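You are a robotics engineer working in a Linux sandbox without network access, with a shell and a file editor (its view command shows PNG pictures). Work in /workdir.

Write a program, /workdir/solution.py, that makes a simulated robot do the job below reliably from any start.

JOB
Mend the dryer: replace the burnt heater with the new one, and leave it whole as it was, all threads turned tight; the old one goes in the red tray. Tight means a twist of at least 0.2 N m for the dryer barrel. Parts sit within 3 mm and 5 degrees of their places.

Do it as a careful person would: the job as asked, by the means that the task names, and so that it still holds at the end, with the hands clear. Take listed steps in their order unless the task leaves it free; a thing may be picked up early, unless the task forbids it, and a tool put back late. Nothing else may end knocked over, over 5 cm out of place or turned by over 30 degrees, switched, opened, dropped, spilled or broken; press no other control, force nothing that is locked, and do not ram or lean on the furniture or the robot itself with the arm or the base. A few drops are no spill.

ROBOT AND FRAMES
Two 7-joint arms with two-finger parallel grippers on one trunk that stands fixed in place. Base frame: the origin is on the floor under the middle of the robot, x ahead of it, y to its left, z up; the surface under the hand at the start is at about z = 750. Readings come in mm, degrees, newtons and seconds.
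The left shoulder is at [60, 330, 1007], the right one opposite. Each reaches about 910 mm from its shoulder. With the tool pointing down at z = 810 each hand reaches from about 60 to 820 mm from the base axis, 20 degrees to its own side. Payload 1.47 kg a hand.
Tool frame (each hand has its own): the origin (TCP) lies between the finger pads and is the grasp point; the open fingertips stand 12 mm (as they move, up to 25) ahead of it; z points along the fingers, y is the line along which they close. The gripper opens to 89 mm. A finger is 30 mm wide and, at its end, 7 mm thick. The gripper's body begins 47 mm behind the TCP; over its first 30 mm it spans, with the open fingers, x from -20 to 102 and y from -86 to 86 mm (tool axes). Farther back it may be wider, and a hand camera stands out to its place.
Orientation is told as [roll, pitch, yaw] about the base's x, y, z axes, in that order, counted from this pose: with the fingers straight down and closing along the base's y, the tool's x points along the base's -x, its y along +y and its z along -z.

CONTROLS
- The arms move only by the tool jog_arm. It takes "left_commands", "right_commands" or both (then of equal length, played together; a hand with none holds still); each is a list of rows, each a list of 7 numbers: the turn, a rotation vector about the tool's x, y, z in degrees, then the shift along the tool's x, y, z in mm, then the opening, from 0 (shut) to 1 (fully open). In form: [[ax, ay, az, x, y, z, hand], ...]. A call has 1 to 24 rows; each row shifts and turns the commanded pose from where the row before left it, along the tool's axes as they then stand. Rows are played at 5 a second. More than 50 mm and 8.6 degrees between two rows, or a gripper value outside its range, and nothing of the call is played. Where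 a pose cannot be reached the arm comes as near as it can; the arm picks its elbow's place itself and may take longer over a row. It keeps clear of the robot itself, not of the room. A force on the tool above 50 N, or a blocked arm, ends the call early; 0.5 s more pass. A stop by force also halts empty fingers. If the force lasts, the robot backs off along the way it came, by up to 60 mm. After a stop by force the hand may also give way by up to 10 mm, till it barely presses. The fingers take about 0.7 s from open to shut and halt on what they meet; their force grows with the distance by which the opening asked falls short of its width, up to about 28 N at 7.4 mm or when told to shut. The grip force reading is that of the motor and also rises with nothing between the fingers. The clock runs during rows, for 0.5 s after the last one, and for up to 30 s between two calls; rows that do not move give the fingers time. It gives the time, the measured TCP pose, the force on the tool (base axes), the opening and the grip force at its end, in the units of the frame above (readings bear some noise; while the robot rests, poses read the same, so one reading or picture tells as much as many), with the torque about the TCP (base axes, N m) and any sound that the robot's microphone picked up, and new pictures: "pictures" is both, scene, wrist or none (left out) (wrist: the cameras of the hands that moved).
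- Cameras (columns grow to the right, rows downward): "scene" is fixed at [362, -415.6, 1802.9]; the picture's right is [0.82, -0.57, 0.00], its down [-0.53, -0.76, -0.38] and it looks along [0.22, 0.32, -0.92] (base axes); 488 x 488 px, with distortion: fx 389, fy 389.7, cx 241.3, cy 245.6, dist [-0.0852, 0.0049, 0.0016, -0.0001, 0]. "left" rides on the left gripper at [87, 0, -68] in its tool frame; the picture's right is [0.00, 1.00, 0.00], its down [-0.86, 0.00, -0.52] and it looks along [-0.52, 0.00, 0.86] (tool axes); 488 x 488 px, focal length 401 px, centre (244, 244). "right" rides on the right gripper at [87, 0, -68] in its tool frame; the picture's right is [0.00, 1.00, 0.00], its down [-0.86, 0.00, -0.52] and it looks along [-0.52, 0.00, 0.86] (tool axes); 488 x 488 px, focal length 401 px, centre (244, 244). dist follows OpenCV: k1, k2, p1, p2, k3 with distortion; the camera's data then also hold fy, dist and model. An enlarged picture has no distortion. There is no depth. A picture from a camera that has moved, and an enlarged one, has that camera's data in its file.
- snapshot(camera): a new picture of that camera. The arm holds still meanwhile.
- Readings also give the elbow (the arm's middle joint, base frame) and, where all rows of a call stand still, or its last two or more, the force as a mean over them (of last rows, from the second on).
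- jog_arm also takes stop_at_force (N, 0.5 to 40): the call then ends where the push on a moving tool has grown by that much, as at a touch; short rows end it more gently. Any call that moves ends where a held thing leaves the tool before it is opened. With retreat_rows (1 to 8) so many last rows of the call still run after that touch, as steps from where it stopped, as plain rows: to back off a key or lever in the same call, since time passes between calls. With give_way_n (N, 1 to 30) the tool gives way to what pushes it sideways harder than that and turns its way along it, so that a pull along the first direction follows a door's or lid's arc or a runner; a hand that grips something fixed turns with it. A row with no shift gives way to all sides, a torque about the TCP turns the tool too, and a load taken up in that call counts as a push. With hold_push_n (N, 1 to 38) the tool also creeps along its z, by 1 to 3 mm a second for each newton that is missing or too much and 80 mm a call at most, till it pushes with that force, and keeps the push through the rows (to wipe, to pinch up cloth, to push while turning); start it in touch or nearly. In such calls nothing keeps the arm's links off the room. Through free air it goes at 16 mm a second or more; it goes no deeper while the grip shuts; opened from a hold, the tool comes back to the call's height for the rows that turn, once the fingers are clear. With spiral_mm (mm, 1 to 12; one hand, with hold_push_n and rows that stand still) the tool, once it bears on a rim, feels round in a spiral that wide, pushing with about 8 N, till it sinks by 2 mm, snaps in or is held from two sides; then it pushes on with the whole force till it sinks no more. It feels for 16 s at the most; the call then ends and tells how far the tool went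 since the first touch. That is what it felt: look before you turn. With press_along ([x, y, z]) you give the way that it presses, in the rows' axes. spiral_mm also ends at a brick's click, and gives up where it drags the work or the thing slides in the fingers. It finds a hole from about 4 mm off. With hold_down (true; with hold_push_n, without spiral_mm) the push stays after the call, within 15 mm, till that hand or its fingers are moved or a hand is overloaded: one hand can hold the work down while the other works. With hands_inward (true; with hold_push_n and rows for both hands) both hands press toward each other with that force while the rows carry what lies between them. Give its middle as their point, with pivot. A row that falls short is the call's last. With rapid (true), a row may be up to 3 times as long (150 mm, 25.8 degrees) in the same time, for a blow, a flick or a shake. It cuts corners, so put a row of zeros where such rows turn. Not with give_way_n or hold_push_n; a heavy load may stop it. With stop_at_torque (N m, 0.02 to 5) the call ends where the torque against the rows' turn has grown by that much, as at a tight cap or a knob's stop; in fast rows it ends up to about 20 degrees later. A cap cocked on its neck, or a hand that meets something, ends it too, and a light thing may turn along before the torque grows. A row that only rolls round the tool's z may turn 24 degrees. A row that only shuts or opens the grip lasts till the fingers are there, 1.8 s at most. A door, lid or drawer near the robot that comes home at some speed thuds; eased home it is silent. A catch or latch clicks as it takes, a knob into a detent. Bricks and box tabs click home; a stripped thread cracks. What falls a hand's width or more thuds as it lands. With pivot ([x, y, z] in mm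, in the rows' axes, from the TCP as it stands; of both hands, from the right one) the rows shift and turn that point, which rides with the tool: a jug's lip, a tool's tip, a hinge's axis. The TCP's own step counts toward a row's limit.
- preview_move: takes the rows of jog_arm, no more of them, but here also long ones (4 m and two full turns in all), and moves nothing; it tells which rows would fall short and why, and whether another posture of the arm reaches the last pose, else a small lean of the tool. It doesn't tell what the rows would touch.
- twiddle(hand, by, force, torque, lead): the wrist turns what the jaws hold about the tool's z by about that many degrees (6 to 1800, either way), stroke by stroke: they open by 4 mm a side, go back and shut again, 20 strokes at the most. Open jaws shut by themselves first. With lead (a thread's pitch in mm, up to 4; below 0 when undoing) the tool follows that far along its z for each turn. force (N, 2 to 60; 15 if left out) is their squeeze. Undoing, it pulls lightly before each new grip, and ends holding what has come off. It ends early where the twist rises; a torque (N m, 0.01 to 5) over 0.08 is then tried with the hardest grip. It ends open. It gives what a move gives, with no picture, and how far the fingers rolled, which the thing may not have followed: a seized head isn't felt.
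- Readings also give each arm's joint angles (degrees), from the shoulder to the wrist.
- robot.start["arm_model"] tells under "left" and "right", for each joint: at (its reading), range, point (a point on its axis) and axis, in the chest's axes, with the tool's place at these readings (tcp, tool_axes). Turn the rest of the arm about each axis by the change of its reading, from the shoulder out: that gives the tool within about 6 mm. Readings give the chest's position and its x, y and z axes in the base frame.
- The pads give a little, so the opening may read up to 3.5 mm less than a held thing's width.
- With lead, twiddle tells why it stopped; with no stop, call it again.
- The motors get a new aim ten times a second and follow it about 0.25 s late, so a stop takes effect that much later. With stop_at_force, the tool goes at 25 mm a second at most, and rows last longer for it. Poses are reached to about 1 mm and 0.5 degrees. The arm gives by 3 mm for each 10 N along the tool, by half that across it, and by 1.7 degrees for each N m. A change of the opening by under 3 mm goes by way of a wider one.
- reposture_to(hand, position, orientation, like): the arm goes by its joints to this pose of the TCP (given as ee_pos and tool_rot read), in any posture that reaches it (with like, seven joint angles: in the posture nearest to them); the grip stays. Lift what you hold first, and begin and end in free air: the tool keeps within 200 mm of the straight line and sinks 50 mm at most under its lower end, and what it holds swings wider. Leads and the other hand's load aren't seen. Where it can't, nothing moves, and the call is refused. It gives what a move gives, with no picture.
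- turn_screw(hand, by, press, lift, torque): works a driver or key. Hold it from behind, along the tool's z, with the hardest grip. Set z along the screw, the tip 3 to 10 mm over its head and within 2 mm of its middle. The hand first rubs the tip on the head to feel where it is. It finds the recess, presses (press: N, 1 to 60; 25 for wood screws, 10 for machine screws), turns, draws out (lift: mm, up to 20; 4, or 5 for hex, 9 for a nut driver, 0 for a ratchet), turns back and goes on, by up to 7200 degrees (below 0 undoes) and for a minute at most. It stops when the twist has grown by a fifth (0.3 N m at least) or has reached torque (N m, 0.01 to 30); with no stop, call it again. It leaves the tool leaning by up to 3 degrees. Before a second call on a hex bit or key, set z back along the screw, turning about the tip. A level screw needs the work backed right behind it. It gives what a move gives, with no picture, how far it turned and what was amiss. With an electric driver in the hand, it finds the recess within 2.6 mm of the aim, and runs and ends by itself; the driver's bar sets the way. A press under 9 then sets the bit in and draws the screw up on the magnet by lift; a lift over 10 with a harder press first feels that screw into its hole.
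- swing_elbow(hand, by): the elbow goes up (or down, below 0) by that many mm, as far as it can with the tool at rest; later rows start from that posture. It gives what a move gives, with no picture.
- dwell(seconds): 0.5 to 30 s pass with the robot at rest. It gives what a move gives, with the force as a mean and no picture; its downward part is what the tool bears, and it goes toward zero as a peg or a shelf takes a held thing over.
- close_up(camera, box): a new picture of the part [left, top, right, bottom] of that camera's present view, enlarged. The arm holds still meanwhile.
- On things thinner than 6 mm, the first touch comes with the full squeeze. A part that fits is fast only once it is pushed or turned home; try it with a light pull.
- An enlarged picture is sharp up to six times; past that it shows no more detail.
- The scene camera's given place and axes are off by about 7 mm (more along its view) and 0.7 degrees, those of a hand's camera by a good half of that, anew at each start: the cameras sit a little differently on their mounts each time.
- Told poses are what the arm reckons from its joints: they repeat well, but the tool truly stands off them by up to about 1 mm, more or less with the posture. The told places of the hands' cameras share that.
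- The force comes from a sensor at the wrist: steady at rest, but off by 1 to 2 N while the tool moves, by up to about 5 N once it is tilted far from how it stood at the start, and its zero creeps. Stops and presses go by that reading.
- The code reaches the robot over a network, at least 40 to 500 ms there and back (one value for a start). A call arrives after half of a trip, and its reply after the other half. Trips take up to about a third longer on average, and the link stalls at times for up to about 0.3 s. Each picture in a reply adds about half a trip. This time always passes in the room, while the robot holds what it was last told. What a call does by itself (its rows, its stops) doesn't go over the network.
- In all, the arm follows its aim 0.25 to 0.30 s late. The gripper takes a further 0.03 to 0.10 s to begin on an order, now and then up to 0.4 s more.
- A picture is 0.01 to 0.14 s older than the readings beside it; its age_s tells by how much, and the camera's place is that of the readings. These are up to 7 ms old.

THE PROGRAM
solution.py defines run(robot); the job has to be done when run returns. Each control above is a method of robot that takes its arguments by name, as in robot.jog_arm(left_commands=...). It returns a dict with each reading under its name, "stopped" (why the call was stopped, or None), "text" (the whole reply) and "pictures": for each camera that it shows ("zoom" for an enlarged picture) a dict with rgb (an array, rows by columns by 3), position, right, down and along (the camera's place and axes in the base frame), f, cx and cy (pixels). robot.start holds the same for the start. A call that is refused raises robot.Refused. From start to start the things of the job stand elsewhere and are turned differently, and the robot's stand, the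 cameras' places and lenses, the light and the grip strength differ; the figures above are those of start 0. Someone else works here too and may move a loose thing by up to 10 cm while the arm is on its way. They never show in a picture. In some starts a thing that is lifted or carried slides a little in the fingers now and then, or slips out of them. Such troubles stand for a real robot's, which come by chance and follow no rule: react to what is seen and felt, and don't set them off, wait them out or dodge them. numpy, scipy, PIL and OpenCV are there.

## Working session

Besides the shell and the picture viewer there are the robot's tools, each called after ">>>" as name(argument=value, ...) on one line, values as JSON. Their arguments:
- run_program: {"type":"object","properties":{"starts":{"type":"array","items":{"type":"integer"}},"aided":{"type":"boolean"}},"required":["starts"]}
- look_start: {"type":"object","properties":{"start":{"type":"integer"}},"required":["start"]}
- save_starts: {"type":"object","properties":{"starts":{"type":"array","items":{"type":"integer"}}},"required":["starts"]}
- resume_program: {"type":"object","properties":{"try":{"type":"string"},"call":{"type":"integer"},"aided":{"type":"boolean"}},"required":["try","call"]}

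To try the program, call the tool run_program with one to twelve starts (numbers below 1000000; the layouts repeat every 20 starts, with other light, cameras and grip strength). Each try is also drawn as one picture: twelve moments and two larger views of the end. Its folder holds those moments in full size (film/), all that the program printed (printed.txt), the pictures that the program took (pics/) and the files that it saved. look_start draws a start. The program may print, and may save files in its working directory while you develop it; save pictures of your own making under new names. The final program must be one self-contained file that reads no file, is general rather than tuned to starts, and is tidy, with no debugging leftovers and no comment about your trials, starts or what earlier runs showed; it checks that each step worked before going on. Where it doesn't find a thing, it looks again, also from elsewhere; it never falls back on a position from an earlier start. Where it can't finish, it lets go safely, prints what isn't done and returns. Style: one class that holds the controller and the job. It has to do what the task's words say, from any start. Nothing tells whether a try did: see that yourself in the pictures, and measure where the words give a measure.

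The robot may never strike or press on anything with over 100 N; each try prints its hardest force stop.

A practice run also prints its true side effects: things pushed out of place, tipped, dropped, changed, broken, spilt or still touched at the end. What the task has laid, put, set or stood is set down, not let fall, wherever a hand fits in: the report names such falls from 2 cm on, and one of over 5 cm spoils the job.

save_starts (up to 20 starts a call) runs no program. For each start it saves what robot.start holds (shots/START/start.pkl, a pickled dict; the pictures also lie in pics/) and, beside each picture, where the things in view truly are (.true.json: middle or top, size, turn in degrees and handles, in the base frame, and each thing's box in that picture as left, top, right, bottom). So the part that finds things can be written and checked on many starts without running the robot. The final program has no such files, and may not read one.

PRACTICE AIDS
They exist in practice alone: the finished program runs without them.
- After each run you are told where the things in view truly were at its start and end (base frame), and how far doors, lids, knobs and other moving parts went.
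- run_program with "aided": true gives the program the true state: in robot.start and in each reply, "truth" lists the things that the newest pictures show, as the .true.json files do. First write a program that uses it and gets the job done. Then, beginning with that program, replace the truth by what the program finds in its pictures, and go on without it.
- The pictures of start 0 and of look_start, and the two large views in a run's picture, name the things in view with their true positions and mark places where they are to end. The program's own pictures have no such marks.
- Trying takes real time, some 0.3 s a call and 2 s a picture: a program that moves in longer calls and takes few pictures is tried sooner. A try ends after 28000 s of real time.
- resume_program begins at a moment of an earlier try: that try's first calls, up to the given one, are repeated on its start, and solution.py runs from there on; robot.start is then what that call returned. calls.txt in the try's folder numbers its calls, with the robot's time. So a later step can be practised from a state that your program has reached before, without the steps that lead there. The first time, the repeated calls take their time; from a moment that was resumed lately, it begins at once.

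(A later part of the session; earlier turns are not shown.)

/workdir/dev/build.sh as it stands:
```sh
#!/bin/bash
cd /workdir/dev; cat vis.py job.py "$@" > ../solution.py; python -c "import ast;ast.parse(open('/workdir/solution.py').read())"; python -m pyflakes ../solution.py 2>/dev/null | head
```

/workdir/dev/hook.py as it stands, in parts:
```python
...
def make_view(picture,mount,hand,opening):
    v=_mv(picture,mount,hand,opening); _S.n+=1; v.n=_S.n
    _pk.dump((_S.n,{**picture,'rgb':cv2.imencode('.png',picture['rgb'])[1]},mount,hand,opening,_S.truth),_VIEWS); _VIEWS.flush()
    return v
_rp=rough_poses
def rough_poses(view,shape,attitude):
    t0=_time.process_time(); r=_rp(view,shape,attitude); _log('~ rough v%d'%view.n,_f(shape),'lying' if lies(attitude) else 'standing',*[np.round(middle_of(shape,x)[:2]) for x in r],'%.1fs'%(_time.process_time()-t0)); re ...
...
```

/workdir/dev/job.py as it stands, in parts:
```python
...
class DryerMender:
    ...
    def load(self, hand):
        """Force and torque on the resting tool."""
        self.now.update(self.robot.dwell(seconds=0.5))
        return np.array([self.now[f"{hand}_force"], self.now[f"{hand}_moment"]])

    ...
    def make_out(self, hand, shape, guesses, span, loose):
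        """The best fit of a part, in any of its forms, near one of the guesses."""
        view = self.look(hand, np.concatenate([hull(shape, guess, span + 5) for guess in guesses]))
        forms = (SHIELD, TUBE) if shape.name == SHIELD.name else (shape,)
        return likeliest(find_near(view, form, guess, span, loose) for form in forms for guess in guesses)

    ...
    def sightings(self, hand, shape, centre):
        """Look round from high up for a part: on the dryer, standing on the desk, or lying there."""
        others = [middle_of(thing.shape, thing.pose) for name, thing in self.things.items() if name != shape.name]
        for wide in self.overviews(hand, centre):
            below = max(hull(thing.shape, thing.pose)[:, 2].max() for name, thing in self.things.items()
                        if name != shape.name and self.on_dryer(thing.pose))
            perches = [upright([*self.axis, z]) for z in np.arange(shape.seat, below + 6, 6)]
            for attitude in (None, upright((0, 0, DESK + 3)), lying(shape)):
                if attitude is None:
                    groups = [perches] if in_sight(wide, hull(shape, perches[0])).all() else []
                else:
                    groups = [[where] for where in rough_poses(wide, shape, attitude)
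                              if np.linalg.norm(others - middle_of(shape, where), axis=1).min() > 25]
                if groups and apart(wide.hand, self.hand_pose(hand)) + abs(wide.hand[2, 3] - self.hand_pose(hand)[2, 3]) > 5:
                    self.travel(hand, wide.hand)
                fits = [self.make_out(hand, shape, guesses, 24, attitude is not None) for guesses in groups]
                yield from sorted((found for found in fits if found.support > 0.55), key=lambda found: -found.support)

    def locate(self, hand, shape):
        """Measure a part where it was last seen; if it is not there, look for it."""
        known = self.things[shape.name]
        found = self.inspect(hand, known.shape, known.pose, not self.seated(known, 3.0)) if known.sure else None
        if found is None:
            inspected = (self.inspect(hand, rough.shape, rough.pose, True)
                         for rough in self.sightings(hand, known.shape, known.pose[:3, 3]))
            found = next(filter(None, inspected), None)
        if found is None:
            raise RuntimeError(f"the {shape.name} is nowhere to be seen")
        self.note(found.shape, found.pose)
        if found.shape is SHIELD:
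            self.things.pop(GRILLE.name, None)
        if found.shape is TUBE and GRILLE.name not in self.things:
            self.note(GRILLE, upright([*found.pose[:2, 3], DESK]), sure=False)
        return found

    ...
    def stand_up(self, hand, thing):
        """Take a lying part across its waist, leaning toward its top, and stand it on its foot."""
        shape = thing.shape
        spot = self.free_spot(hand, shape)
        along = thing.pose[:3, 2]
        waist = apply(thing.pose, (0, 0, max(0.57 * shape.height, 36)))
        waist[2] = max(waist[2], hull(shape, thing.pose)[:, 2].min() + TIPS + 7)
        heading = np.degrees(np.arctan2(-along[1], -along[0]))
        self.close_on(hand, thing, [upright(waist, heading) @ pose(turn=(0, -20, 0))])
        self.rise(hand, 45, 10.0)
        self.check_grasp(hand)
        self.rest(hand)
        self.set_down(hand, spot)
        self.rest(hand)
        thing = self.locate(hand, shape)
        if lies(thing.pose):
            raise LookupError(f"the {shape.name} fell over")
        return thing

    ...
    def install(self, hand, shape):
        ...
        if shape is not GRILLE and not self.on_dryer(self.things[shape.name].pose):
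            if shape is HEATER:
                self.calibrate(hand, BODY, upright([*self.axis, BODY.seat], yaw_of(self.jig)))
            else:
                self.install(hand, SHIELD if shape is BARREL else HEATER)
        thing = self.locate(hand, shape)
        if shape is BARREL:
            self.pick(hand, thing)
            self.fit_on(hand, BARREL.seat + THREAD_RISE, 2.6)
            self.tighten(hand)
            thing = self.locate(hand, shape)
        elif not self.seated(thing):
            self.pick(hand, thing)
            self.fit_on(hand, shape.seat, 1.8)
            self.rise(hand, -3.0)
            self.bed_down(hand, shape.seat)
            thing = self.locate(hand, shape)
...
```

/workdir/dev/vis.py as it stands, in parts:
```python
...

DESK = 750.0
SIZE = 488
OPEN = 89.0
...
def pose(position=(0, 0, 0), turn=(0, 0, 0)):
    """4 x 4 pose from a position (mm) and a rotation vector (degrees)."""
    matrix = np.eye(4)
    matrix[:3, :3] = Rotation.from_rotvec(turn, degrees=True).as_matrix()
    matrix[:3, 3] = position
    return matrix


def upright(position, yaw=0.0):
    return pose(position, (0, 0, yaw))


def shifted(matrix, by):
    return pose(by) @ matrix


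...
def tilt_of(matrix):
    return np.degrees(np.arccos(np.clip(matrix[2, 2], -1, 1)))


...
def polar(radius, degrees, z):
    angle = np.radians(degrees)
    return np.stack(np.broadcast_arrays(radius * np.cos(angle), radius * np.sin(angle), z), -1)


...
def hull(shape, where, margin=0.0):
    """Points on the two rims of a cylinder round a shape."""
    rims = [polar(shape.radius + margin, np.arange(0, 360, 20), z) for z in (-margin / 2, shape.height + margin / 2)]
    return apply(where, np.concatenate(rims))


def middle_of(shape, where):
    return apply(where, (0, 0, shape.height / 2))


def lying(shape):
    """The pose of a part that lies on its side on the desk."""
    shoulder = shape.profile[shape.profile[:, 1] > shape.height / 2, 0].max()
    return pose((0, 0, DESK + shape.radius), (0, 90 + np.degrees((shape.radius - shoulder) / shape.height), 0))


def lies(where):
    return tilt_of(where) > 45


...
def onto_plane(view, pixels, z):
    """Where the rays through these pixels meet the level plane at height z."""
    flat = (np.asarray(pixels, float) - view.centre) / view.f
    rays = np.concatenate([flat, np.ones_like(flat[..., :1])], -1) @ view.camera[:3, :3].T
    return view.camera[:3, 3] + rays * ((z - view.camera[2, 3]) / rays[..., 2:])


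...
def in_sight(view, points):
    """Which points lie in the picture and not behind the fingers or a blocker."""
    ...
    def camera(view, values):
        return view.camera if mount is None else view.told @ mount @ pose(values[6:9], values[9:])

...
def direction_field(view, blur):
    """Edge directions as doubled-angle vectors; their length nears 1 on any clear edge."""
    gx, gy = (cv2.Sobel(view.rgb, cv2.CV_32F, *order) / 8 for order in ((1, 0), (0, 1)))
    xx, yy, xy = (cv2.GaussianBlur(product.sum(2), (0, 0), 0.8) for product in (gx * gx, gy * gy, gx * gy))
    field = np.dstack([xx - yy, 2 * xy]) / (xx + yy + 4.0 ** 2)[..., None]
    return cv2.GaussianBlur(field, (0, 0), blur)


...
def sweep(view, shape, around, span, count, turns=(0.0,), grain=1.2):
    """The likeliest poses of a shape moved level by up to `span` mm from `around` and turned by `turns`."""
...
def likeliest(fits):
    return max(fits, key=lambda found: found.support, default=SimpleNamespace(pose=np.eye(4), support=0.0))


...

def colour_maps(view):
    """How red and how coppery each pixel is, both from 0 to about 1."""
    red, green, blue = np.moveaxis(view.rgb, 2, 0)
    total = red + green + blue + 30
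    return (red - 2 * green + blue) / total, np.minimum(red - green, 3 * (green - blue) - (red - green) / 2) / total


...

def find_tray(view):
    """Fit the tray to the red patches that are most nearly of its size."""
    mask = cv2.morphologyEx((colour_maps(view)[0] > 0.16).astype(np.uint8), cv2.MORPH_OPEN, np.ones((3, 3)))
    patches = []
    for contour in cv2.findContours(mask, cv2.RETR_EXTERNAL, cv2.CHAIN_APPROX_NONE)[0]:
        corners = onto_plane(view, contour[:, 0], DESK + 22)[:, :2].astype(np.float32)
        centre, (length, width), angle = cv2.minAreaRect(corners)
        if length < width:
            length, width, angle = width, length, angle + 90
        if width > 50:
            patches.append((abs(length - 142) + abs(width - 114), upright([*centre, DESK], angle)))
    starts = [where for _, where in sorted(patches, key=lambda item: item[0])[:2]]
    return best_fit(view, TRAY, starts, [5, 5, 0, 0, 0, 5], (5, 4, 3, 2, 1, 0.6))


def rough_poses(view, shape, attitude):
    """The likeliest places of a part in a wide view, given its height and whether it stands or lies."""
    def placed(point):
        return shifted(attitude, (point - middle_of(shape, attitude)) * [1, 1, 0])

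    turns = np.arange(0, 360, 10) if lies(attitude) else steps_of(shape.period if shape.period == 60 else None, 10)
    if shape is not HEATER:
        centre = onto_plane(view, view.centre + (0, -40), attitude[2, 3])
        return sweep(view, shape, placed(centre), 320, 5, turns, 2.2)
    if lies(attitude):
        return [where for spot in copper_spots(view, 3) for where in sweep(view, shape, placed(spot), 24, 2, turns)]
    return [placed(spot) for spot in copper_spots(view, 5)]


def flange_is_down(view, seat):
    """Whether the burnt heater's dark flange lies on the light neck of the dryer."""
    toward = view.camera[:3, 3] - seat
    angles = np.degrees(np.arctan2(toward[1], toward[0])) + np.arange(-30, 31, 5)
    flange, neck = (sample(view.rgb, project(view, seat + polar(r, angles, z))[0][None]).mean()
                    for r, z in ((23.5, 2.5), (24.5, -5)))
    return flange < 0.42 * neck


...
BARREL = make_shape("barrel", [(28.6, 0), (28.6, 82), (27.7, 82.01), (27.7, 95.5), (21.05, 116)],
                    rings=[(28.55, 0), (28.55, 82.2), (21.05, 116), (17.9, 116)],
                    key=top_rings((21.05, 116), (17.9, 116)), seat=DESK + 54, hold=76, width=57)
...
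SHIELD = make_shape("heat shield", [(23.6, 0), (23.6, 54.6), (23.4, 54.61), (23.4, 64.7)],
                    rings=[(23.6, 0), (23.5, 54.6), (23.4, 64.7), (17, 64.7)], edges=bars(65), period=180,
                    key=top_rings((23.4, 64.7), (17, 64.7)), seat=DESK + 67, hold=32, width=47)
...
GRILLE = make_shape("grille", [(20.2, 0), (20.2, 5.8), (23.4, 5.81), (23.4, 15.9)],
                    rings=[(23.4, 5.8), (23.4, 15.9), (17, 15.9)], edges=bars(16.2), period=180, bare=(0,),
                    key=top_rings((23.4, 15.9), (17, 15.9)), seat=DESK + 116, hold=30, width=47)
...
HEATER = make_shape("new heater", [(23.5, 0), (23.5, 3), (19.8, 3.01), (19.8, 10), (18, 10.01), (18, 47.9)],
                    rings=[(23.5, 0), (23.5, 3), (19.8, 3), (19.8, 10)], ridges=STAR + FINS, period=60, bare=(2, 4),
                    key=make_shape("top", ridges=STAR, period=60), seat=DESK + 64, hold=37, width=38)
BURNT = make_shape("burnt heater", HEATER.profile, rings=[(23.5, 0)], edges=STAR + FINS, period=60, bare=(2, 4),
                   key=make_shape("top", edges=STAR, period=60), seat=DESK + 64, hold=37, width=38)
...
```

View /workdir/v.png

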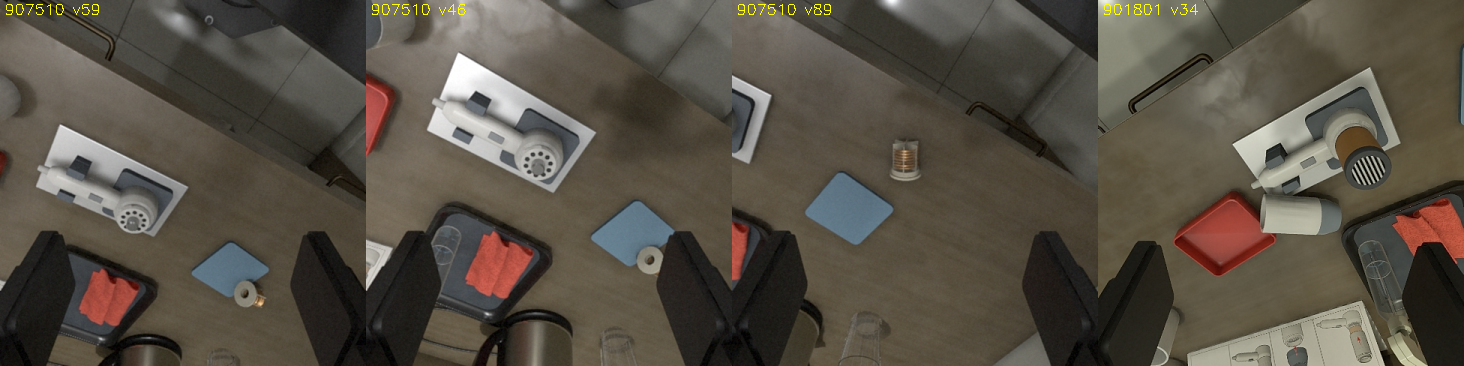

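```bash
cd /workdir/dev; awk '/> stand_up/{f=1} f' ../runs/020_start907510/log.txt | cut -c1-200 | head -75
```

```text
   > stand_up left new heater <559.6 231.4 782.3 -103.4 29.8 69.2> sup 0.88 call 230
    > free_spot left new heater call 230
     .231 t474 l n5 565.9 253.0 924.8 | -0.2 0.2 30.0 F 0.3 -0.1 -0.4 M 0.01 0.04 0.01 w 88.8 J7 -148  
     .232 t478 l n13 305.0 178.8 1084.2 | 0.2 0.0 30.1 F 0.1 -0.1 -0.3 M 0.02 0.02 0.02 w 88.8 J7 -109  
    < free_spot [395.7 229.5 750. ]
    > close_on left new heater <559.6 231.4 782.3 -103.4 29.8 69.2> sup 0.88 [1] call 233
     .234 t484 l n24 515.1 260.5 961.8 | 12.1 -9.3 -157.7 F 0.0 -0.3 -0.3 M 0.03 0.0 0.02 w 88.8 J7 18  
     .235 t487 l n9 575.7 283.8 925.5 | 0.5 -19.7 -106.4 F 0.1 -0.4 -0.2 M 0.05 0.02 0.0 w 88.8 J7 57  
     .236 t489 l n6 574.3 283.8 832.1 | -0.3 -20.1 -105.8 F 0.0 -0.2 -0.3 M 0.02 0.0 0.02 w 88.8 J7 51  
     .237 t490 l n2 574.3 283.8 832.3 | -0.3 -20.1 -105.8 F 0.2 -0.2 -0.3 M 0.03 0.03 0.0 w 62.0 J7 51  
     .238 t494 l n15 568.9 265.1 779.0 | -0.4 -20.1 -106.3 F 0.2 -0.2 -0.3 M 0.01 0.04 -0.01 w 62.0 J7 49  
     .239 t496 l n3 569.1 264.8 775.3 | 0.3 -19.8 -106.0 F 0.3 0.0 -0.2 M 0.01 0.05 0.0 w 62.0 J7 48  
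     ~ find_held v79 new heater <559.5 231.5 781.6 -103.2 29.9 68.7> sup 0.70 err [-0.1  1.5  0.4] ttilt 108 tyaw 176.0 1.0s
     .241 t499 l n3 570.2 265.8 777.9 | 0.3 -19.7 -106.0 F -1.6 0.9 5.8 M 0.05 0.14 -0.01 w 37.3 J7 49  
    .242 t501 l n7 568.8 265.0 820.4 | 0.3 -20.0 -106.0 F 0.2 -0.2 -0.3 M 0.03 0.03 0.01 w 37.3 J7 52  
    > check_grasp left call 242
     ~ find_held v80 new heater <558.0 228.6 824.5 -105.3 31.0 67.8> sup 0.80 err [-0.6 -0.7 -0.7] ttilt 108 tyaw 176.0 0.9s
    < grasp <37.6 -0.2 -8.9 -0.5 -89.9 174.2>
    .244 t505 l n11 568.7 264.4 1085.1 | 0.3 -20.0 -106.0 F 0.4 -0.1 -0.7 M 0.01 0.07 -0.02 w 37.3 J7 69  
    .245 t511 l swing 400.1 420.3 1084.5 | -0.1 -0.1 30.0 J 36.9 -33.6 -37.6 120.5 -19.7 87.3 -144.9 
    > set_down left [395.7 229.5 750. ] call 245
     > carry_over left [72] call 245
      .246 t516 l n23 393.0 238.2 939.7 | 51.6 89.5 152.1 F 0.1 -0.4 -0.5 M -0.02 -0.01 0.02 w 37.3 J7 -136  
      .247 t518 l n6 394.5 237.7 826.8 | 70.7 89.6 171.1 F 0.0 -0.1 -0.4 M 0.01 -0.01 0.02 w 37.3 J7 -148  
      > check_grasp left call 247
       ~ find_held v81 new heater <395.5 229.3 791.0 -1.4 -0.0 -85.2> sup 0.75 err [-0.5  0.8 -1. ] ttilt 2 tyaw -25.0 0.9s
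      < grasp <35.9 -0.2 -8.4 -0.4 -88.6 174.2>
     < carry_over <395.7 229.5 750.0 0.0 0.0 -85.0>
     .249 t522 l n7 395.0 237.0 802.4 | 9.3 88.4 109.7 F -0.1 -0.5 0.1 M 0.04 -0.02 0.04 w 37.3 J7 -149 STOP stopped in row 7 (left hand): the force on the tool changed by as much as was asked; the c 
     > check_grasp left call 250
      ~ find_held v82 new heater <396.0 229.8 766.8 -0.3 -0.0 -85.2> sup 0.72 err [-0.   2.  -1.2] ttilt 1 tyaw -25.0 0.8s
     < grasp <35.5 -0.2 -8.3 -0.4 -88.2 174.2>
    ! set_down LookupError('the new heater found no footing')
   ! stand_up LookupError('the new heater found no footing')
  ! pick LookupError('the new heater found no footing')
 ! install LookupError('the new heater found no footing')
! fit_new_heater LookupError('the new heater found no footing')
> put_aside left call 251
 > free_spot left new heater call 251
  .252 t527 l n7 394.3 237.4 939.6 | 10.8 88.6 111.2 F -0.2 -0.2 -0.6 M -0.02 0.0 0.06 w 37.3 J7 -136  
  .253 t532 l n22 306.5 180.0 1085.4 | -0.1 0.2 30.2 F 0.3 -0.2 -0.7 M 0.02 0.04 0.0 w 37.3 J7 -115  
 < free_spot [395.7 214.5 750. ]
 .255 t535 l n7 395.9 214.7 940.4 | 0.0 -0.1 30.1 F 0.2 -0.1 -0.6 M 0.01 0.03 0.0 w 37.3 J7 -125  
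 .256 t537 l n6 396.1 214.4 833.2 | -0.1 -0.1 30.2 F 0.2 -0.2 -0.5 M 0.04 0.04 0.01 w 37.3 J7 -127  
 .257 t542 l n24 396.0 213.9 788.0 | 0.0 -0.1 29.6 F 0.2 -0.1 -0.7 M 0.02 0.03 0.0 w 37.3 J7 -131  
 .258 t544 l n6 396.4 214.3 781.4 | 0.0 -0.2 29.6 F 0.4 -0.5 0.2 M 0.06 0.06 0.01 w 37.3 J7 -132 STOP stopped in row 5 (left hand): the force on the tool changed by as much as was asked; the c 
 > bed_down left 750.00 call 259
  .260 t548 l n3 396.4 214.4 781.4 | 0.0 -0.2 29.6 F 0.4 -0.4 -0.3 M 0.06 0.06 0.01 w 55.4 J7 -132  
  .261 t550 l n6 396.0 214.5 843.4 | 0.0 -0.2 29.6 F 0.3 -0.4 -0.3 M 0.06 0.04 0.01 w 55.4 J7 -127  
.262 t553 l n11 396.1 215.0 1084.6 | 0.0 -0.2 29.7 F 0.5 -0.2 -0.4 M 0.02 0.06 0.01 w 55.4 J7 -126  
.263 t555 l swing 400.9 420.1 1085.4 | 0.0 -0.1 30.0 J 36.4 -33.1 -37.3 120.3 -19.4 87.2 -145.1 
> fit_new_heater left call 263
 > install left new heater call 263
  > calibrate left dryer body <481.3 -33.7 814.0 0.0 0.0 -90.2> call 263
   .264 t560 l n19 479.8 -34.5 938.1 | 0.0 0.3 30.0 F 0.5 -0.1 -0.4 M 0.03 0.07 0.01 w 55.4 J7 -113  
   ~ find_standing v84 dryer body <482.6 -33.3 810.8 0.0 0.0 -90.0> sup 0.84  0.5s
   ~ find_standing v84 dryer body <481.8 -33.7 812.9 0.0 0.0 -90.0> sup 0.84  0.5s
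   ~ find_standing v84 dryer body <481.1 -34.0 814.4 0.0 0.0 -90.0> sup 0.84  0.5s
   ~ find_standing v84 dryer body <479.4 -35.0 818.8 0.0 0.0 -90.0> sup 0.66  0.5s
   .266 t565 l n5 482.7 -33.2 867.2 | -0.1 -0.3 30.0 F 0.4 -0.2 -0.2 M 0.03 0.06 0.02 w 55.4 J7 -114  
   ~ find_standing v85 dryer body <482.3 -33.1 812.3 0.0 0.0 -90.0> sup 0.80  0.5s
   ~ find_standing v85 dryer body <481.6 -33.4 813.6 0.0 0.0 -90.1> sup 0.83  0.5s
   ~ find_standing v85 dryer body <481.1 -33.8 814.5 0.0 0.0 -90.1> sup 0.84  0.5s
   ~ find_standing v85 dryer body <479.5 -34.6 817.1 0.0 0.0 -90.1> sup 0.68  0.5s
   .268 t569 l n5 482.1 -33.5 867.5 | 0.0 -0.1 135.0 F 0.3 -0.1 -0.4 M 0.03 0.05 0.02 w 55.4 J7 -15  
   .269 t570 l n3 482.9 -32.5 867.5 | 0.0 -0.1 134.8 F 0.4 -0.3 -0.5 M 0.06 0.05 0.02 w 55.4 J7 -16  
   ~ find_standing v86 dryer body <480.8 -32.8 812.3 0.0 0.0 -90.0> sup 0.86  0.5s
   ~ find_standing v86 dryer body <481.4 -33.4 813.6 0.0 0.0 -90.0> sup 0.87  0.5s
   ~ find_standing v86 dryer body <481.8 -33.8 814.6 0.0 0.0 -90.0> sup 0.87  0.5s
   ~ find_standing v86 dryer body <483.0 -35.0 816.9 0.0 0.0 -90.0> sup 0.75  0.5s
   .271 t575 l n5 482.9 -33.2 867.7 | 0.1 0.0 -119.9 F 0.7 -0.5 -0.2 M 0.07 0.07 0.02 w 55.4 J7 81  
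   .272 t576 l n3 482.7 -33.0 868.6 | 0.2 -0.1 -120.0 F 0.4 -0.1 -0.3 M 0.02 0.06 0.01 w 55.4 J7 81  
   ~ find_standing v87 dryer body <480.8 -34.6 812.8 0.0 0.0 -90.1> sup 0.93  0.5s
   ~ find_standing v87 dryer body <481.2 -34.0 813.9 0.0 0.0 -90.2> sup 0.94  0.5s
   ~ find_standing v87 dryer body <481.4 -33.6 814.7 0.0 0.0 -90.2> sup 0.94  0.5s
```

```bash
cd /workdir/dev; python - <<'E'
def edit(f,pairs):
    s=open(f).read()
    for a,b in pairs:
        assert s.count(a)==1,(a,s.count(a))
        s=s.replace(a,b)
    open(f,'w').write(s)
s=open('vis.py').read()
a=s[s.index('def colour_maps(view):'):s.index('def find_tray(view):')]
b=s[s.index('def rough_poses('):s.index('def flange_is_down')]
edit('vis.py',[(a,'''def likeness(view, shape):
    """How much each pixel looks like the orange shield, or like a heater's copper or burnt coils."""
    red, green, blue = np.moveaxis(view.rgb, 2, 0)
    orange = np.minimum(red - green, 3 * (green - blue) - (red - green) / 2) / (red + green + blue + 30)
    orange = np.maximum(orange - np.median(orange), 0)
    if shape.name == SHIELD.name:
        return orange ** 2
    light = np.log(view.rgb.max(2) + 10)
    busy = np.linalg.norm(direction_field(view, 0.5), axis=2)
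    return busy * (orange if shape is HEATER else np.maximum(np.median(light) - light, 0))


def coloured_spots(view, shape, count):
    """Positions over the desk of the spots that have most of a part's colour."""
    scale = view.f / (view.camera[2, 3] - DESK) * 0.85
    fine, coarse = (cv2.GaussianBlur(likeness(view, shape), (0, 0), blur * scale) for blur in (10, 30))
    merit, spots = fine - coarse, []
    for _ in range(20):
        pixel = cv2.minMaxLoc(merit)[3]
        cv2.circle(merit, pixel, int(45 * scale), -1.0, -1)
        spot = onto_plane(view, pixel, DESK + 22)
        if spot[0] < FAR and in_sight(view, spot + polar(12, np.arange(0, 360, 90), 0)).all():
            spots.append(spot)
    return spots[:count]


'''),
('''    mask = cv2.morphologyEx((colour_maps(view)[0] > 0.16).astype(np.uint8), cv2.MORPH_OPEN, np.ones((3, 3)))
''','''    redness = view.rgb @ [1, -2, 1] / (view.rgb.sum(2) + 30)
    mask = cv2.morphologyEx((redness > 0.16).astype(np.uint8), cv2.MORPH_OPEN, np.ones((3, 3)))
'''),
(b,'''def rough_poses(view, shape, attitude):
    """The likeliest places of a part in a wide view, given its height and whether it stands or lies."""
    def placed(point):
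        return shifted(attitude, (point - middle_of(shape, attitude)) * [1, 1, 0])

    turns = np.arange(0, 360, 10) if lies(attitude) else (0,)
    if shape is BARREL or shape is GRILLE:
        centre = onto_plane(view, view.centre + (0, -40), attitude[2, 3])
        return sweep(view, shape, placed(centre), 320, 5, turns, 2.2)
    places = [placed(spot) for spot in coloured_spots(view, shape, 3)]
    return [where for place in places for where in sweep(view, shape, place, 24, 2, turns)] if lies(attitude) else places


'''),
('DESK = 750.0\n','DESK, FAR = 750.0, 900.0\n')])
s=open('job.py').read()
a=s[s.index('            for attitude in (None, upright'):s.index('    def locate(self')]
edit('job.py',[(a,'''            fits = [self.make_out(hand, shape, perches, 24, False)] if in_sight(wide, hull(shape, perches[0])).all() else []
            for attitude in (upright((0, 0, DESK + 3)), lying(shape)):
                if likeliest(fits).support < 0.7:
                    fits += [self.make_out(hand, shape, [where], 30, True) for where in rough_poses(wide, shape, attitude)
                             if np.linalg.norm(others - middle_of(shape, where), axis=1).min() > 25]
            yield from sorted((found for found in fits if found.support > 0.55), key=lambda found: -found.support)[:2]

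'''),
('''@ pose(turn=(0, -20, 0))])''','''@ pose(turn=(0, 70 - tilt_of(thing.pose), 0))])'''),
('THREAD_RISE, 2.6)','THREAD_RISE, 1.5)')])
E
./build.sh hook.py; cat > t16.py <<'E'
from dt import *
W=pickle.load(open('wide.pkl','rb'))
for name,shape in(('heat shield',SHIELD),('new heater',HEATER),('burnt heater',BURNT)):
    R=[];E=[]
    for d,n,pic,mount,hand,op,T in W:
        if name not in T: continue
        c=np.array(T[name]['centre'])
        if c[2]>790 or c[2]<740: continue
        v=make_view({**pic,'rgb':cv2.imdecode(pic['rgb'],1)},mount,hand,op)
        if not in_sight(v,c+polar(28,np.arange(0,360,45),0)).all(): continue
        P=np.array([x[:3,3] for x in rough_poses(v,shape,upright((0,0,DESK+3)))]); e=np.abs(P[:,:2]-c[:2]).max(1)
        R.append(e.argmin()); E.append(e.min())
    print(name,np.bincount(R),np.sort(E)[-5:])
E
python t16.py
```

```text
heat shield [68  3] [18.4  18.42 18.49 18.5  18.66]
new heater [56 10] [14.55 15.67 16.1  16.73 27.79]
burnt heater [47] [13.71 14.56 14.63 15.05 15.79]
```

>>> run_program(starts=[69,70,71,72,73,74,75,76,77,78,79,80], aided=true)

```text
start 69: the program ran to its end; ended at 577 s after 330 calls; force stops 0; side effects: none; picture: runs/021_start69/film.png
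truly, at the start (base frame, mm): new heater middle [522.0, 155.0, 774.0], turned 50.0 degrees; front grille middle [580.0, 15.0, 874.0], turned -90.0 degrees; dryer barrel middle [580.0, 15.0, 849.0], turned -90.0 degrees; dryer nozzle middle [580.0, 15.0, 903.0], turned -90.0 degrees; burnt heater middle [580.0, 15.0, 838.0], turned -90.0 degrees; red tray top [654.0, -242.0, 754.0], turned -75.0 degrees; spare dryer body middle [580.0, -44.0, 793.0], turned -90.0 degrees; heater board middle [566.0, 273.0, 754.0], turned -91.0 degrees; dryer jig middle [580.0, -30.0, 775.0], turned -90.0 degrees
truly, at the end (base frame, mm): new heater middle [581.0, 16.0, 838.0], turned 89.0 degrees; front grille middle [582.0, 16.0, 874.0], turned -91.0 degrees; dryer barrel middle [581.0, 15.0, 849.0], turned -83.0 degrees; dryer nozzle middle [581.0, 15.0, 903.0], turned -83.0 degrees; burnt heater middle [649.0, -213.0, 778.0], turned -99.0 degrees; red tray top [654.0, -242.0, 754.0], turned -75.0 degrees; heater board middle [566.0, 273.0, 754.0], turned -91.0 degrees; coaster middle [530.0, -670.0, 753.0], turned -78.0 degrees
truly, parts that move: spray trigger turns from 0 (shut) to 20 (open) degrees: -0 at the start, -0 to -0 on the way, -0 at the end; kettle switch turns from 0 (shut) to 14 (open) degrees: 0 at the start, 0 to 0 on the way, 0 at the end; middle desk drawer slides from 0 (shut) to 350 (open) mm: 0 at the start, 0 to 0 on the way, 0 at the end; left desk drawer slides from 0 (shut) to 350 (open) mm: 0 at the start, 0 to 0 on the way, 0 at the end

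start 70: the program ran to its end; ended at 659 s after 340 calls; force stops 0; side effects: none; picture: runs/021_start70/film.png
truly, at the start (base frame, mm): new heater middle [498.0, 132.0, 780.0], turned 111.0 degrees; front grille middle [480.0, -35.0, 874.0], turned -90.0 degrees; dryer barrel middle [480.0, -35.0, 849.0], turned -90.0 degrees; dryer nozzle middle [480.0, -35.0, 903.0], turned -90.0 degrees; red tray top [557.0, -307.0, 754.0], turned -94.0 degrees; spare dryer body middle [480.0, -94.0, 793.0], turned -90.0 degrees; dryer jig middle [480.0, -80.0, 775.0], turned -90.0 degrees; heater board middle [545.0, 190.0, 754.0], turned -101.0 degrees
truly, at the end (base frame, mm): new heater middle [481.0, -34.0, 838.0], turned 89.0 degrees; front grille middle [482.0, -34.0, 874.0], turned -91.0 degrees; dryer barrel middle [481.0, -34.0, 849.0], turned -87.0 degrees; dryer nozzle middle [481.0, -34.0, 903.0], turned -87.0 degrees; burnt heater middle [557.0, -307.0, 778.0], turned -114.0 degrees; red tray top [557.0, -307.0, 754.0], turned -94.0 degrees; red tray middle [557.0, -307.0, 765.0], turned -94.0 degrees; mug middle [660.0, -545.0, 792.0], turned -125.0 degrees; heater board middle [545.0, 190.0, 754.0], turned -101.0 degrees; coaster middle [430.0, -720.0, 753.0], turned -78.0 degrees
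truly, parts that move: spray trigger turns from 0 (shut) to 20 (open) degrees: -0 at the start, -0 to -0 on the way, -0 at the end; kettle switch turns from 0 (shut) to 14 (open) degrees: 0 at the start, 0 to 0 on the way, 0 at the end; middle desk drawer slides from 0 (shut) to 350 (open) mm: 0 at the start, 0 to 0 on the way, 0 at the end; top pedestal drawer slides from 0 (shut) to 350 (open) mm: 0 at the start, 0 to 0 on the way, 0 at the end; left desk drawer slides from 0 (shut) to 350 (open) mm: 0 at the start, 0 to 0 on the way, 0 at the end; kettle lid turns from 0 (shut) to 80 (open) degrees: -0 at the start, -0 to -0 on the way, -0 at the end

start 71: the program ran to its end; ended at 520 s after 309 calls; force stops 0; side effects: none; picture: runs/021_start71/film.png
truly, at the start (base frame, mm): new heater middle [478.0, 173.0, 774.0], turned 120.0 degrees; front grille middle [480.0, 15.0, 874.0], turned -90.0 degrees; dryer barrel middle [480.0, 15.0, 849.0], turned -90.0 degrees; dryer nozzle middle [480.0, 15.0, 903.0], turned -90.0 degrees; red tray top [533.0, -255.0, 754.0], turned -89.0 degrees; spare dryer body middle [480.0, -44.0, 793.0], turned -90.0 degrees; heater board middle [547.0, 243.0, 754.0], turned -108.0 degrees; dryer jig middle [480.0, -30.0, 775.0], turned -90.0 degrees; red tray middle [533.0, -255.0, 765.0], turned -89.0 degrees
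truly, at the end (base frame, mm): new heater middle [481.0, 16.0, 838.0], turned 149.0 degrees; front grille middle [482.0, 16.0, 874.0], turned -92.0 degrees; dryer barrel middle [481.0, 15.0, 849.0], turned -92.0 degrees; dryer nozzle middle [481.0, 16.0, 903.0], turned -92.0 degrees; burnt heater middle [533.0, -253.0, 778.0], turned 114.0 degrees; red tray top [533.0, -255.0, 754.0], turned -89.0 degrees; red tray middle [533.0, -255.0, 765.0], turned -89.0 degrees; heater board middle [547.0, 243.0, 754.0], turned -108.0 degrees; mug middle [660.0, -495.0, 792.0], turned -125.0 degrees; coaster middle [430.0, -670.0, 753.0], turned -78.0 degrees; teaspoon middle [555.0, -700.0, 757.0], turned 98.0 degrees
truly, parts that move: spray trigger turns from 0 (shut) to 20 (open) degrees: -0 at the start, -0 to -0 on the way, -0 at the end; kettle switch turns from 0 (shut) to 14 (open) degrees: 0 at the start, 0 to 0 on the way, 0 at the end; middle desk drawer slides from 0 (shut) to 350 (open) mm: 0 at the start, 0 to 0 on the way, 0 at the end; left desk drawer slides from 0 (shut) to 350 (open) mm: 0 at the start, 0 to 0 on the way, 0 at the end

start 72: the program ran to its end; ended at 545 s after 339 calls; force stops 0; side effects: none; picture: runs/021_start72/film.png
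truly, at the start (base frame, mm): new heater middle [535.0, 474.0, 774.0], turned -149.0 degrees; front grille middle [430.0, 115.0, 874.0], turned -90.0 degrees; dryer barrel middle [430.0, 115.0, 849.0], turned -90.0 degrees; dryer nozzle middle [430.0, 115.0, 903.0], turned -90.0 degrees; red tray top [503.0, -144.0, 754.0], turned -82.0 degrees; spray trigger middle [686.0, 70.0, 917.0], turned to -0.0 degrees (shut 0.0, open 20.0); heater board middle [476.0, 307.0, 754.0], turned -68.0 degrees; spare dryer body middle [430.0, 56.0, 793.0], turned -90.0 degrees; red tray middle [503.0, -144.0, 765.0], turned -82.0 degrees; dryer jig middle [430.0, 70.0, 775.0], turned -90.0 degrees; spray bottle middle [665.0, 64.0, 853.0], turned -165.0 degrees
truly, at the end (base frame, mm): new heater middle [431.0, 116.0, 838.0], turned 150.0 degrees; front grille middle [431.0, 116.0, 874.0], turned -92.0 degrees; dryer barrel middle [431.0, 116.0, 849.0], turned -91.0 degrees; dryer nozzle middle [431.0, 116.0, 903.0], turned -91.0 degrees; burnt heater middle [501.0, -145.0, 778.0], turned 119.0 degrees; red tray top [503.0, -144.0, 754.0], turned -82.0 degrees; heater board middle [476.0, 307.0, 754.0], turned -68.0 degrees; coaster middle [380.0, -570.0, 753.0], turned -78.0 degrees; mug middle [610.0, -395.0, 792.0], turned -125.0 degrees; teaspoon middle [505.0, -600.0, 757.0], turned 98.0 degrees; teaspoon middle [550.0, -595.0, 757.0], turned 94.0 degrees; mug middle [650.0, -535.0, 792.0], turned -140.0 degrees; remote power button middle [391.0, -683.0, 769.0], slid to -0.0 (shut 0.0, open 2.0); remote mute button middle [416.0, -688.0, 769.0], slid to -0.0 (shut 0.0, open 2.0); remote number one button middle [388.0, -699.0, 769.0], slid to -0.0 (shut 0.0, open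 2.0); remote number two button middle [400.0, -702.0, 769.0], slid to -0.0 (shut 0.0, open 2.0)
truly, parts that move: spray trigger turns from 0 (shut) to 20 (open) degrees: -0 at the start, -0 to -0 on the way, -0 at the end; remote mute button slides from 0 (shut) to 2 (open) mm: -0 at the start, -0 to -0 on the way, -0 at the end; remote number one button slides from 0 (shut) to 2 (open) mm: -0 at the start, -0 to -0 on the way, -0 at the end; remote number two button slides from 0 (shut) to 2 (open) mm: -0 at the start, -0 to -0 on the way, -0 at the end; remote number three button slides from 0 (shut) to 2 (open) mm: -0 at the start, -0 to -0 on the way, -0 at the end; remote number four button slides from 0 (shut) to 2 (open) mm: -0 at the start, -0 to -0 on the way, -0 at the end; kettle switch turns from 0 (shut) to 14 (open) degrees: 0 at the start, 0 to 0 on the way, 0 at the end; middle desk drawer slides from 0 (shut) to 350 (open) mm: 0 at the start, 0 to 0 on the way, 0 at the end

start 73: the program ran to its end; ended at 549 s after 332 calls; force stops 0; side effects: none; picture: runs/021_start73/film.png
truly, at the start (base frame, mm): new heater middle [574.0, 255.0, 774.0], turned 98.0 degrees; front grille middle [430.0, -35.0, 874.0], turned -90.0 degrees; dryer barrel middle [430.0, -35.0, 849.0], turned -90.0 degrees; dryer nozzle middle [430.0, -35.0, 903.0], turned -90.0 degrees; red tray top [493.0, -296.0, 754.0], turned -89.0 degrees; spare dryer body middle [430.0, -94.0, 793.0], turned -90.0 degrees; heater board middle [423.0, 154.0, 754.0], turned -66.0 degrees; dryer jig middle [430.0, -80.0, 775.0], turned -90.0 degrees
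truly, at the end (base frame, mm): new heater middle [431.0, -34.0, 838.0], turned 149.0 degrees; front grille middle [431.0, -34.0, 874.0], turned -92.0 degrees; dryer barrel middle [431.0, -35.0, 849.0], turned -90.0 degrees; dryer nozzle middle [431.0, -35.0, 903.0], turned -90.0 degrees; burnt heater middle [487.0, -328.0, 778.0], turned -115.0 degrees; red tray top [493.0, -296.0, 754.0], turned -89.0 degrees; red tray middle [493.0, -296.0, 765.0], turned -89.0 degrees; mug middle [610.0, -545.0, 792.0], turned -125.0 degrees; heater board middle [423.0, 154.0, 754.0], turned -66.0 degrees; coaster middle [380.0, -720.0, 753.0], turned -78.0 degrees
truly, parts that move: kettle switch turns from 0 (shut) to 14 (open) degrees: 0 at the start, 0 to 0 on the way, 0 at the end; kettle lid turns from 0 (shut) to 80 (open) degrees: -0 at the start, -0 to -0 on the way, -0 at the end; spray trigger turns from 0 (shut) to 20 (open) degrees: -0 at the start, -0 to -0 on the way, -0 at the end; middle desk drawer slides from 0 (shut) to 350 (open) mm: 0 at the start, 0 to 0 on the way, 0 at the end; top pedestal drawer slides from 0 (shut) to 350 (open) mm: 0 at the start, 0 to 0 on the way, 0 at the end; left desk drawer slides from 0 (shut) to 350 (open) mm: 0 at the start, 0 to 0 on the way, 0 at the end

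start 74: the program ran to its end; ended at 517 s after 316 calls; force stops 0; side effects: none; picture: runs/021_start74/film.png
truly, at the start (base frame, mm): new heater middle [565.0, 260.0, 778.0], turned -156.0 degrees; front grille middle [580.0, -35.0, 874.0], turned -90.0 degrees; dryer barrel middle [580.0, -35.0, 849.0], turned -90.0 degrees; dryer nozzle middle [580.0, -35.0, 903.0], turned -90.0 degrees; red tray top [664.0, -291.0, 754.0], turned -79.0 degrees; heater board middle [640.0, 231.0, 754.0], turned -90.0 degrees; spare dryer body middle [580.0, -94.0, 793.0], turned -90.0 degrees; dryer jig middle [580.0, -80.0, 775.0], turned -90.0 degrees
truly, at the end (base frame, mm): new heater middle [581.0, -35.0, 838.0], turned 150.0 degrees; front grille middle [581.0, -35.0, 874.0], turned -91.0 degrees; dryer barrel middle [581.0, -35.0, 849.0], turned -91.0 degrees; dryer nozzle middle [581.0, -35.0, 903.0], turned -91.0 degrees; burnt heater middle [664.0, -291.0, 778.0], turned -99.0 degrees; red tray top [664.0, -291.0, 754.0], turned -79.0 degrees; red tray middle [664.0, -291.0, 765.0], turned -79.0 degrees
truly, parts that move: kettle switch turns from 0 (shut) to 14 (open) degrees: 0 at the start, 0 to 0 on the way, 0 at the end; middle desk drawer slides from 0 (shut) to 350 (open) mm: 0 at the start, 0 to 0 on the way, 0 at the end; top pedestal drawer slides from 0 (shut) to 350 (open) mm: 0 at the start, 0 to 0 on the way, 0 at the end; left desk drawer slides from 0 (shut) to 350 (open) mm: 0 at the start, 0 to 0 on the way, 0 at the end; kettle lid turns from 0 (shut) to 80 (open) degrees: -0 at the start, -0 to -0 on the way, -0 at the end

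start 75: the program ran to its end; ended at 610 s after 344 calls; force stops 0; side effects: none; picture: runs/021_start75/film.png
truly, at the start (base frame, mm): new heater middle [445.0, 122.0, 774.0], turned -164.0 degrees; front grille middle [480.0, 15.0, 874.0], turned -90.0 degrees; dryer barrel middle [480.0, 15.0, 849.0], turned -90.0 degrees; dryer nozzle middle [480.0, 15.0, 903.0], turned -90.0 degrees; red tray top [562.0, -236.0, 754.0], turned -96.0 degrees; spare dryer body middle [480.0, -44.0, 793.0], turned -90.0 degrees; dryer jig middle [480.0, -30.0, 775.0], turned -90.0 degrees; red tray middle [562.0, -236.0, 765.0], turned -96.0 degrees; spray trigger middle [736.0, -30.0, 917.0], turned to -0.0 degrees (shut 0.0, open 20.0); heater board middle [559.0, 228.0, 754.0], turned -88.0 degrees; spray bottle middle [715.0, -36.0, 853.0], turned -165.0 degrees
truly, at the end (base frame, mm): new heater middle [481.0, 16.0, 838.0], turned 143.0 degrees; front grille middle [481.0, 16.0, 874.0], turned -91.0 degrees; dryer barrel middle [481.0, 16.0, 849.0], turned -91.0 degrees; dryer nozzle middle [481.0, 16.0, 903.0], turned -91.0 degrees; burnt heater middle [562.0, -235.0, 778.0], turned -114.0 degrees; red tray top [562.0, -236.0, 754.0], turned -96.0 degrees; mug middle [660.0, -495.0, 792.0], turned -125.0 degrees; red tray middle [562.0, -236.0, 765.0], turned -96.0 degrees; heater board middle [559.0, 228.0, 754.0], turned -88.0 degrees; coaster middle [430.0, -670.0, 753.0], turned -78.0 degrees; teaspoon middle [555.0, -700.0, 757.0], turned 98.0 degrees
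truly, parts that move: spray trigger turns from 0 (shut) to 20 (open) degrees: -0 at the start, -0 to -0 on the way, -0 at the end; kettle switch turns from 0 (shut) to 14 (open) degrees: 0 at the start, 0 to 0 on the way, 0 at the end; middle desk drawer slides from 0 (shut) to 350 (open) mm: 0 at the start, 0 to 0 on the way, 0 at the end; left desk drawer slides from 0 (shut) to 350 (open) mm: 0 at the start, 0 to 0 on the way, 0 at the end

start 76: the program ran to its end; ended at 569 s after 340 calls; force stops 0; side effects: none; picture: runs/021_start76/film.png
truly, at the start (base frame, mm): new heater middle [703.0, 251.0, 782.0], turned 33.0 degrees; front grille middle [630.0, -35.0, 874.0], turned -90.0 degrees; dryer barrel middle [630.0, -35.0, 849.0], turned -90.0 degrees; dryer nozzle middle [630.0, -35.0, 903.0], turned -90.0 degrees; burnt heater middle [630.0, -35.0, 838.0], turned -90.0 degrees; red tray top [684.0, -289.0, 754.0], turned -88.0 degrees; spare dryer body middle [630.0, -94.0, 793.0], turned -90.0 degrees; dryer jig middle [630.0, -80.0, 775.0], turned -90.0 degrees
truly, at the end (base frame, mm): new heater middle [631.0, -35.0, 838.0], turned 88.0 degrees; front grille middle [631.0, -35.0, 874.0], turned -91.0 degrees; dryer barrel middle [631.0, -36.0, 849.0], turned -89.0 degrees; dryer nozzle middle [631.0, -36.0, 903.0], turned -89.0 degrees; burnt heater middle [683.0, -291.0, 778.0], turned 115.0 degrees; red tray top [684.0, -289.0, 754.0], turned -88.0 degrees
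truly, parts that move: kettle switch turns from 0 (shut) to 14 (open) degrees: 0 at the start, 0 to 0 on the way, 0 at the end; middle desk drawer slides from 0 (shut) to 350 (open) mm: 0 at the start, 0 to 0 on the way, 0 at the end; left desk drawer slides from 0 (shut) to 350 (open) mm: 0 at the start, 0 to 0 on the way, 0 at the end; kettle lid turns from 0 (shut) to 80 (open) degrees: -0 at the start, -0 to -0 on the way, -0 at the end; spray trigger turns from 0 (shut) to 20 (open) degrees: -0 at the start, -0 to -0 on the way, -0 at the end

start 77: the program ran to its end; ended at 583 s after 325 calls; force stops 0; side effects: none; picture: runs/021_start77/film.png
truly, at the start (base frame, mm): new heater middle [698.0, 79.0, 774.0], turned 90.0 degrees; dryer barrel middle [580.0, -35.0, 849.0], turned -90.0 degrees; dryer nozzle middle [580.0, -35.0, 903.0], turned -90.0 degrees; red tray top [654.0, -295.0, 754.0], turned -70.0 degrees; spare dryer body middle [580.0, -94.0, 793.0], turned -90.0 degrees; heater board middle [613.0, 189.0, 754.0], turned -74.0 degrees; dryer jig middle [580.0, -80.0, 775.0], turned -90.0 degrees; red tray middle [654.0, -295.0, 765.0], turned -70.0 degrees
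truly, at the end (base frame, mm): new heater middle [581.0, -34.0, 838.0], turned 87.0 degrees; front grille middle [582.0, -34.0, 874.0], turned -90.0 degrees; dryer barrel middle [581.0, -34.0, 849.0], turned -91.0 degrees; dryer nozzle middle [581.0, -34.0, 903.0], turned -91.0 degrees; burnt heater middle [655.0, -297.0, 778.0], turned -104.0 degrees; red tray top [654.0, -295.0, 754.0], turned -70.0 degrees; red tray middle [654.0, -295.0, 765.0], turned -70.0 degrees
truly, parts that move: spray trigger turns from 0 (shut) to 20 (open) degrees: -0 at the start, -0 to -0 on the way, -0 at the end; kettle switch turns from 0 (shut) to 14 (open) degrees: 0 at the start, 0 to 0 on the way, 0 at the end; middle desk drawer slides from 0 (shut) to 350 (open) mm: 0 at the start, 0 to 0 on the way, 0 at the end; kettle lid turns from 0 (shut) to 80 (open) degrees: -0 at the start, -0 to -0 on the way, -0 at the end

start 78: the program ran to its end; ended at 526 s after 308 calls; force stops 0; side effects: none; picture: runs/021_start78/film.png
truly, at the start (base frame, mm): new heater middle [485.0, 277.0, 778.0], turned 30.0 degrees; front grille middle [430.0, -35.0, 874.0], turned -90.0 degrees; dryer barrel middle [430.0, -35.0, 849.0], turned -90.0 degrees; dryer nozzle middle [430.0, -35.0, 903.0], turned -90.0 degrees; red tray top [494.0, -306.0, 754.0], turned -95.0 degrees; heater board middle [453.0, 208.0, 754.0], turned -120.0 degrees; spare dryer body middle [430.0, -94.0, 793.0], turned -90.0 degrees; dryer jig middle [430.0, -80.0, 775.0], turned -90.0 degrees; spray trigger middle [686.0, -80.0, 917.0], turned to -0.0 degrees (shut 0.0, open 20.0)
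truly, at the end (base frame, mm): new heater middle [431.0, -34.0, 838.0], turned 88.0 degrees; front grille middle [432.0, -34.0, 874.0], turned -91.0 degrees; dryer barrel middle [431.0, -34.0, 849.0], turned -92.0 degrees; dryer nozzle middle [431.0, -34.0, 903.0], turned -92.0 degrees; burnt heater middle [494.0, -306.0, 778.0], turned 105.0 degrees; red tray top [494.0, -306.0, 754.0], turned -95.0 degrees; red tray middle [494.0, -306.0, 765.0], turned -95.0 degrees; mug middle [610.0, -545.0, 792.0], turned -125.0 degrees; heater board middle [453.0, 208.0, 754.0], turned -120.0 degrees; coaster middle [380.0, -720.0, 753.0], turned -78.0 degrees
truly, parts that move: spray trigger turns from 0 (shut) to 20 (open) degrees: -0 at the start, -0 to -0 on the way, -0 at the end; kettle switch turns from 0 (shut) to 14 (open) degrees: 0 at the start, 0 to 0 on the way, 0 at the end; kettle lid turns from 0 (shut) to 80 (open) degrees: -0 at the start, -0 to -0 on the way, -0 at the end; middle desk drawer slides from 0 (shut) to 350 (open) mm: 0 at the start, 0 to 0 on the way, 0 at the end; left desk drawer slides from 0 (shut) to 350 (open) mm: 0 at the start, 0 to 0 on the way, 0 at the end

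start 79: the program ran to its end; ended at 647 s after 332 calls; force stops 0; side effects: none; picture: runs/021_start79/film.png
truly, at the start (base frame, mm): new heater middle [632.0, 329.0, 779.0], turned -136.0 degrees; front grille middle [530.0, 65.0, 874.0], turned -90.0 degrees; dryer barrel middle [530.0, 65.0, 849.0], turned -90.0 degrees; dryer nozzle middle [530.0, 65.0, 903.0], turned -90.0 degrees; red tray top [600.0, -202.0, 754.0], turned -89.0 degrees; spare dryer body middle [530.0, 6.0, 793.0], turned -90.0 degrees; dryer jig middle [530.0, 20.0, 775.0], turned -90.0 degrees
truly, at the end (base frame, mm): new heater middle [531.0, 66.0, 838.0], turned -91.0 degrees; front grille middle [531.0, 67.0, 874.0], turned -91.0 degrees; dryer barrel middle [531.0, 66.0, 849.0], turned -87.0 degrees; dryer nozzle middle [531.0, 66.0, 903.0], turned -87.0 degrees; burnt heater middle [601.0, -202.0, 778.0], turned -110.0 degrees; red tray top [600.0, -202.0, 754.0], turned -89.0 degrees; heater board middle [558.0, 292.0, 754.0], turned -121.0 degrees; coaster middle [480.0, -620.0, 753.0], turned -78.0 degrees; mug middle [710.0, -445.0, 792.0], turned -125.0 degrees; teaspoon middle [605.0, -650.0, 757.0], turned 98.0 degrees; red tray middle [600.0, -202.0, 765.0], turned -89.0 degrees
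truly, parts that move: spray trigger turns from 0 (shut) to 20 (open) degrees: -0 at the start, -0 to -0 on the way, -0 at the end; kettle switch turns from 0 (shut) to 14 (open) degrees: 0 at the start, 0 to 0 on the way, 0 at the end; middle desk drawer slides from 0 (shut) to 350 (open) mm: 0 at the start, 0 to 0 on the way, 0 at the end; kettle lid turns from 0 (shut) to 80 (open) degrees: -0 at the start, -0 to -0 on the way, -0 at the end; left desk drawer slides from 0 (shut) to 350 (open) mm: 0 at the start, 0 to 0 on the way, 0 at the end

start 80: the program ran to its end; ended at 598 s after 332 calls; force stops 0; side effects: none; picture: runs/021_start80/film.png
truly, at the start (base frame, mm): new heater middle [507.0, 184.0, 779.0], turned -28.0 degrees; front grille middle [480.0, 15.0, 874.0], turned -90.0 degrees; dryer barrel middle [480.0, 15.0, 849.0], turned -90.0 degrees; dryer nozzle middle [480.0, 15.0, 903.0], turned -90.0 degrees; red tray top [551.0, -240.0, 754.0], turned -97.0 degrees; spare dryer body middle [480.0, -44.0, 793.0], turned -90.0 degrees; dryer jig middle [480.0, -30.0, 775.0], turned -90.0 degrees; red tray middle [551.0, -240.0, 765.0], turned -97.0 degrees; heater board middle [552.0, 245.0, 754.0], turned -99.0 degrees
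truly, at the end (base frame, mm): new heater middle [481.0, 16.0, 838.0], turned -31.0 degrees; front grille middle [482.0, 15.0, 874.0], turned -91.0 degrees; dryer barrel middle [481.0, 16.0, 849.0], turned -91.0 degrees; dryer nozzle middle [481.0, 16.0, 903.0], turned -91.0 degrees; burnt heater middle [550.0, -240.0, 778.0], turned 105.0 degrees; red tray top [551.0, -240.0, 754.0], turned -97.0 degrees; red tray middle [551.0, -240.0, 765.0], turned -97.0 degrees; heater board middle [552.0, 245.0, 754.0], turned -99.0 degrees; mug middle [660.0, -495.0, 792.0], turned -125.0 degrees; coaster middle [430.0, -670.0, 753.0], turned -78.0 degrees; teaspoon middle [555.0, -700.0, 757.0], turned 98.0 degrees
truly, parts that move: spray trigger turns from 0 (shut) to 20 (open) degrees: -0 at the start, -0 to -0 on the way, -0 at the end; kettle switch turns from 0 (shut) to 14 (open) degrees: 0 at the start, 0 to 0 on the way, 0 at the end; middle desk drawer slides from 0 (shut) to 350 (open) mm: 0 at the start, 0 to 0 on the way, 0 at the end; kettle lid turns from 0 (shut) to 80 (open) degrees: -0 at the start, -0 to -0 on the way, -0 at the end; left desk drawer slides from 0 (shut) to 350 (open) mm: 0 at the start, 0 to 0 on the way, 0 at the end
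```

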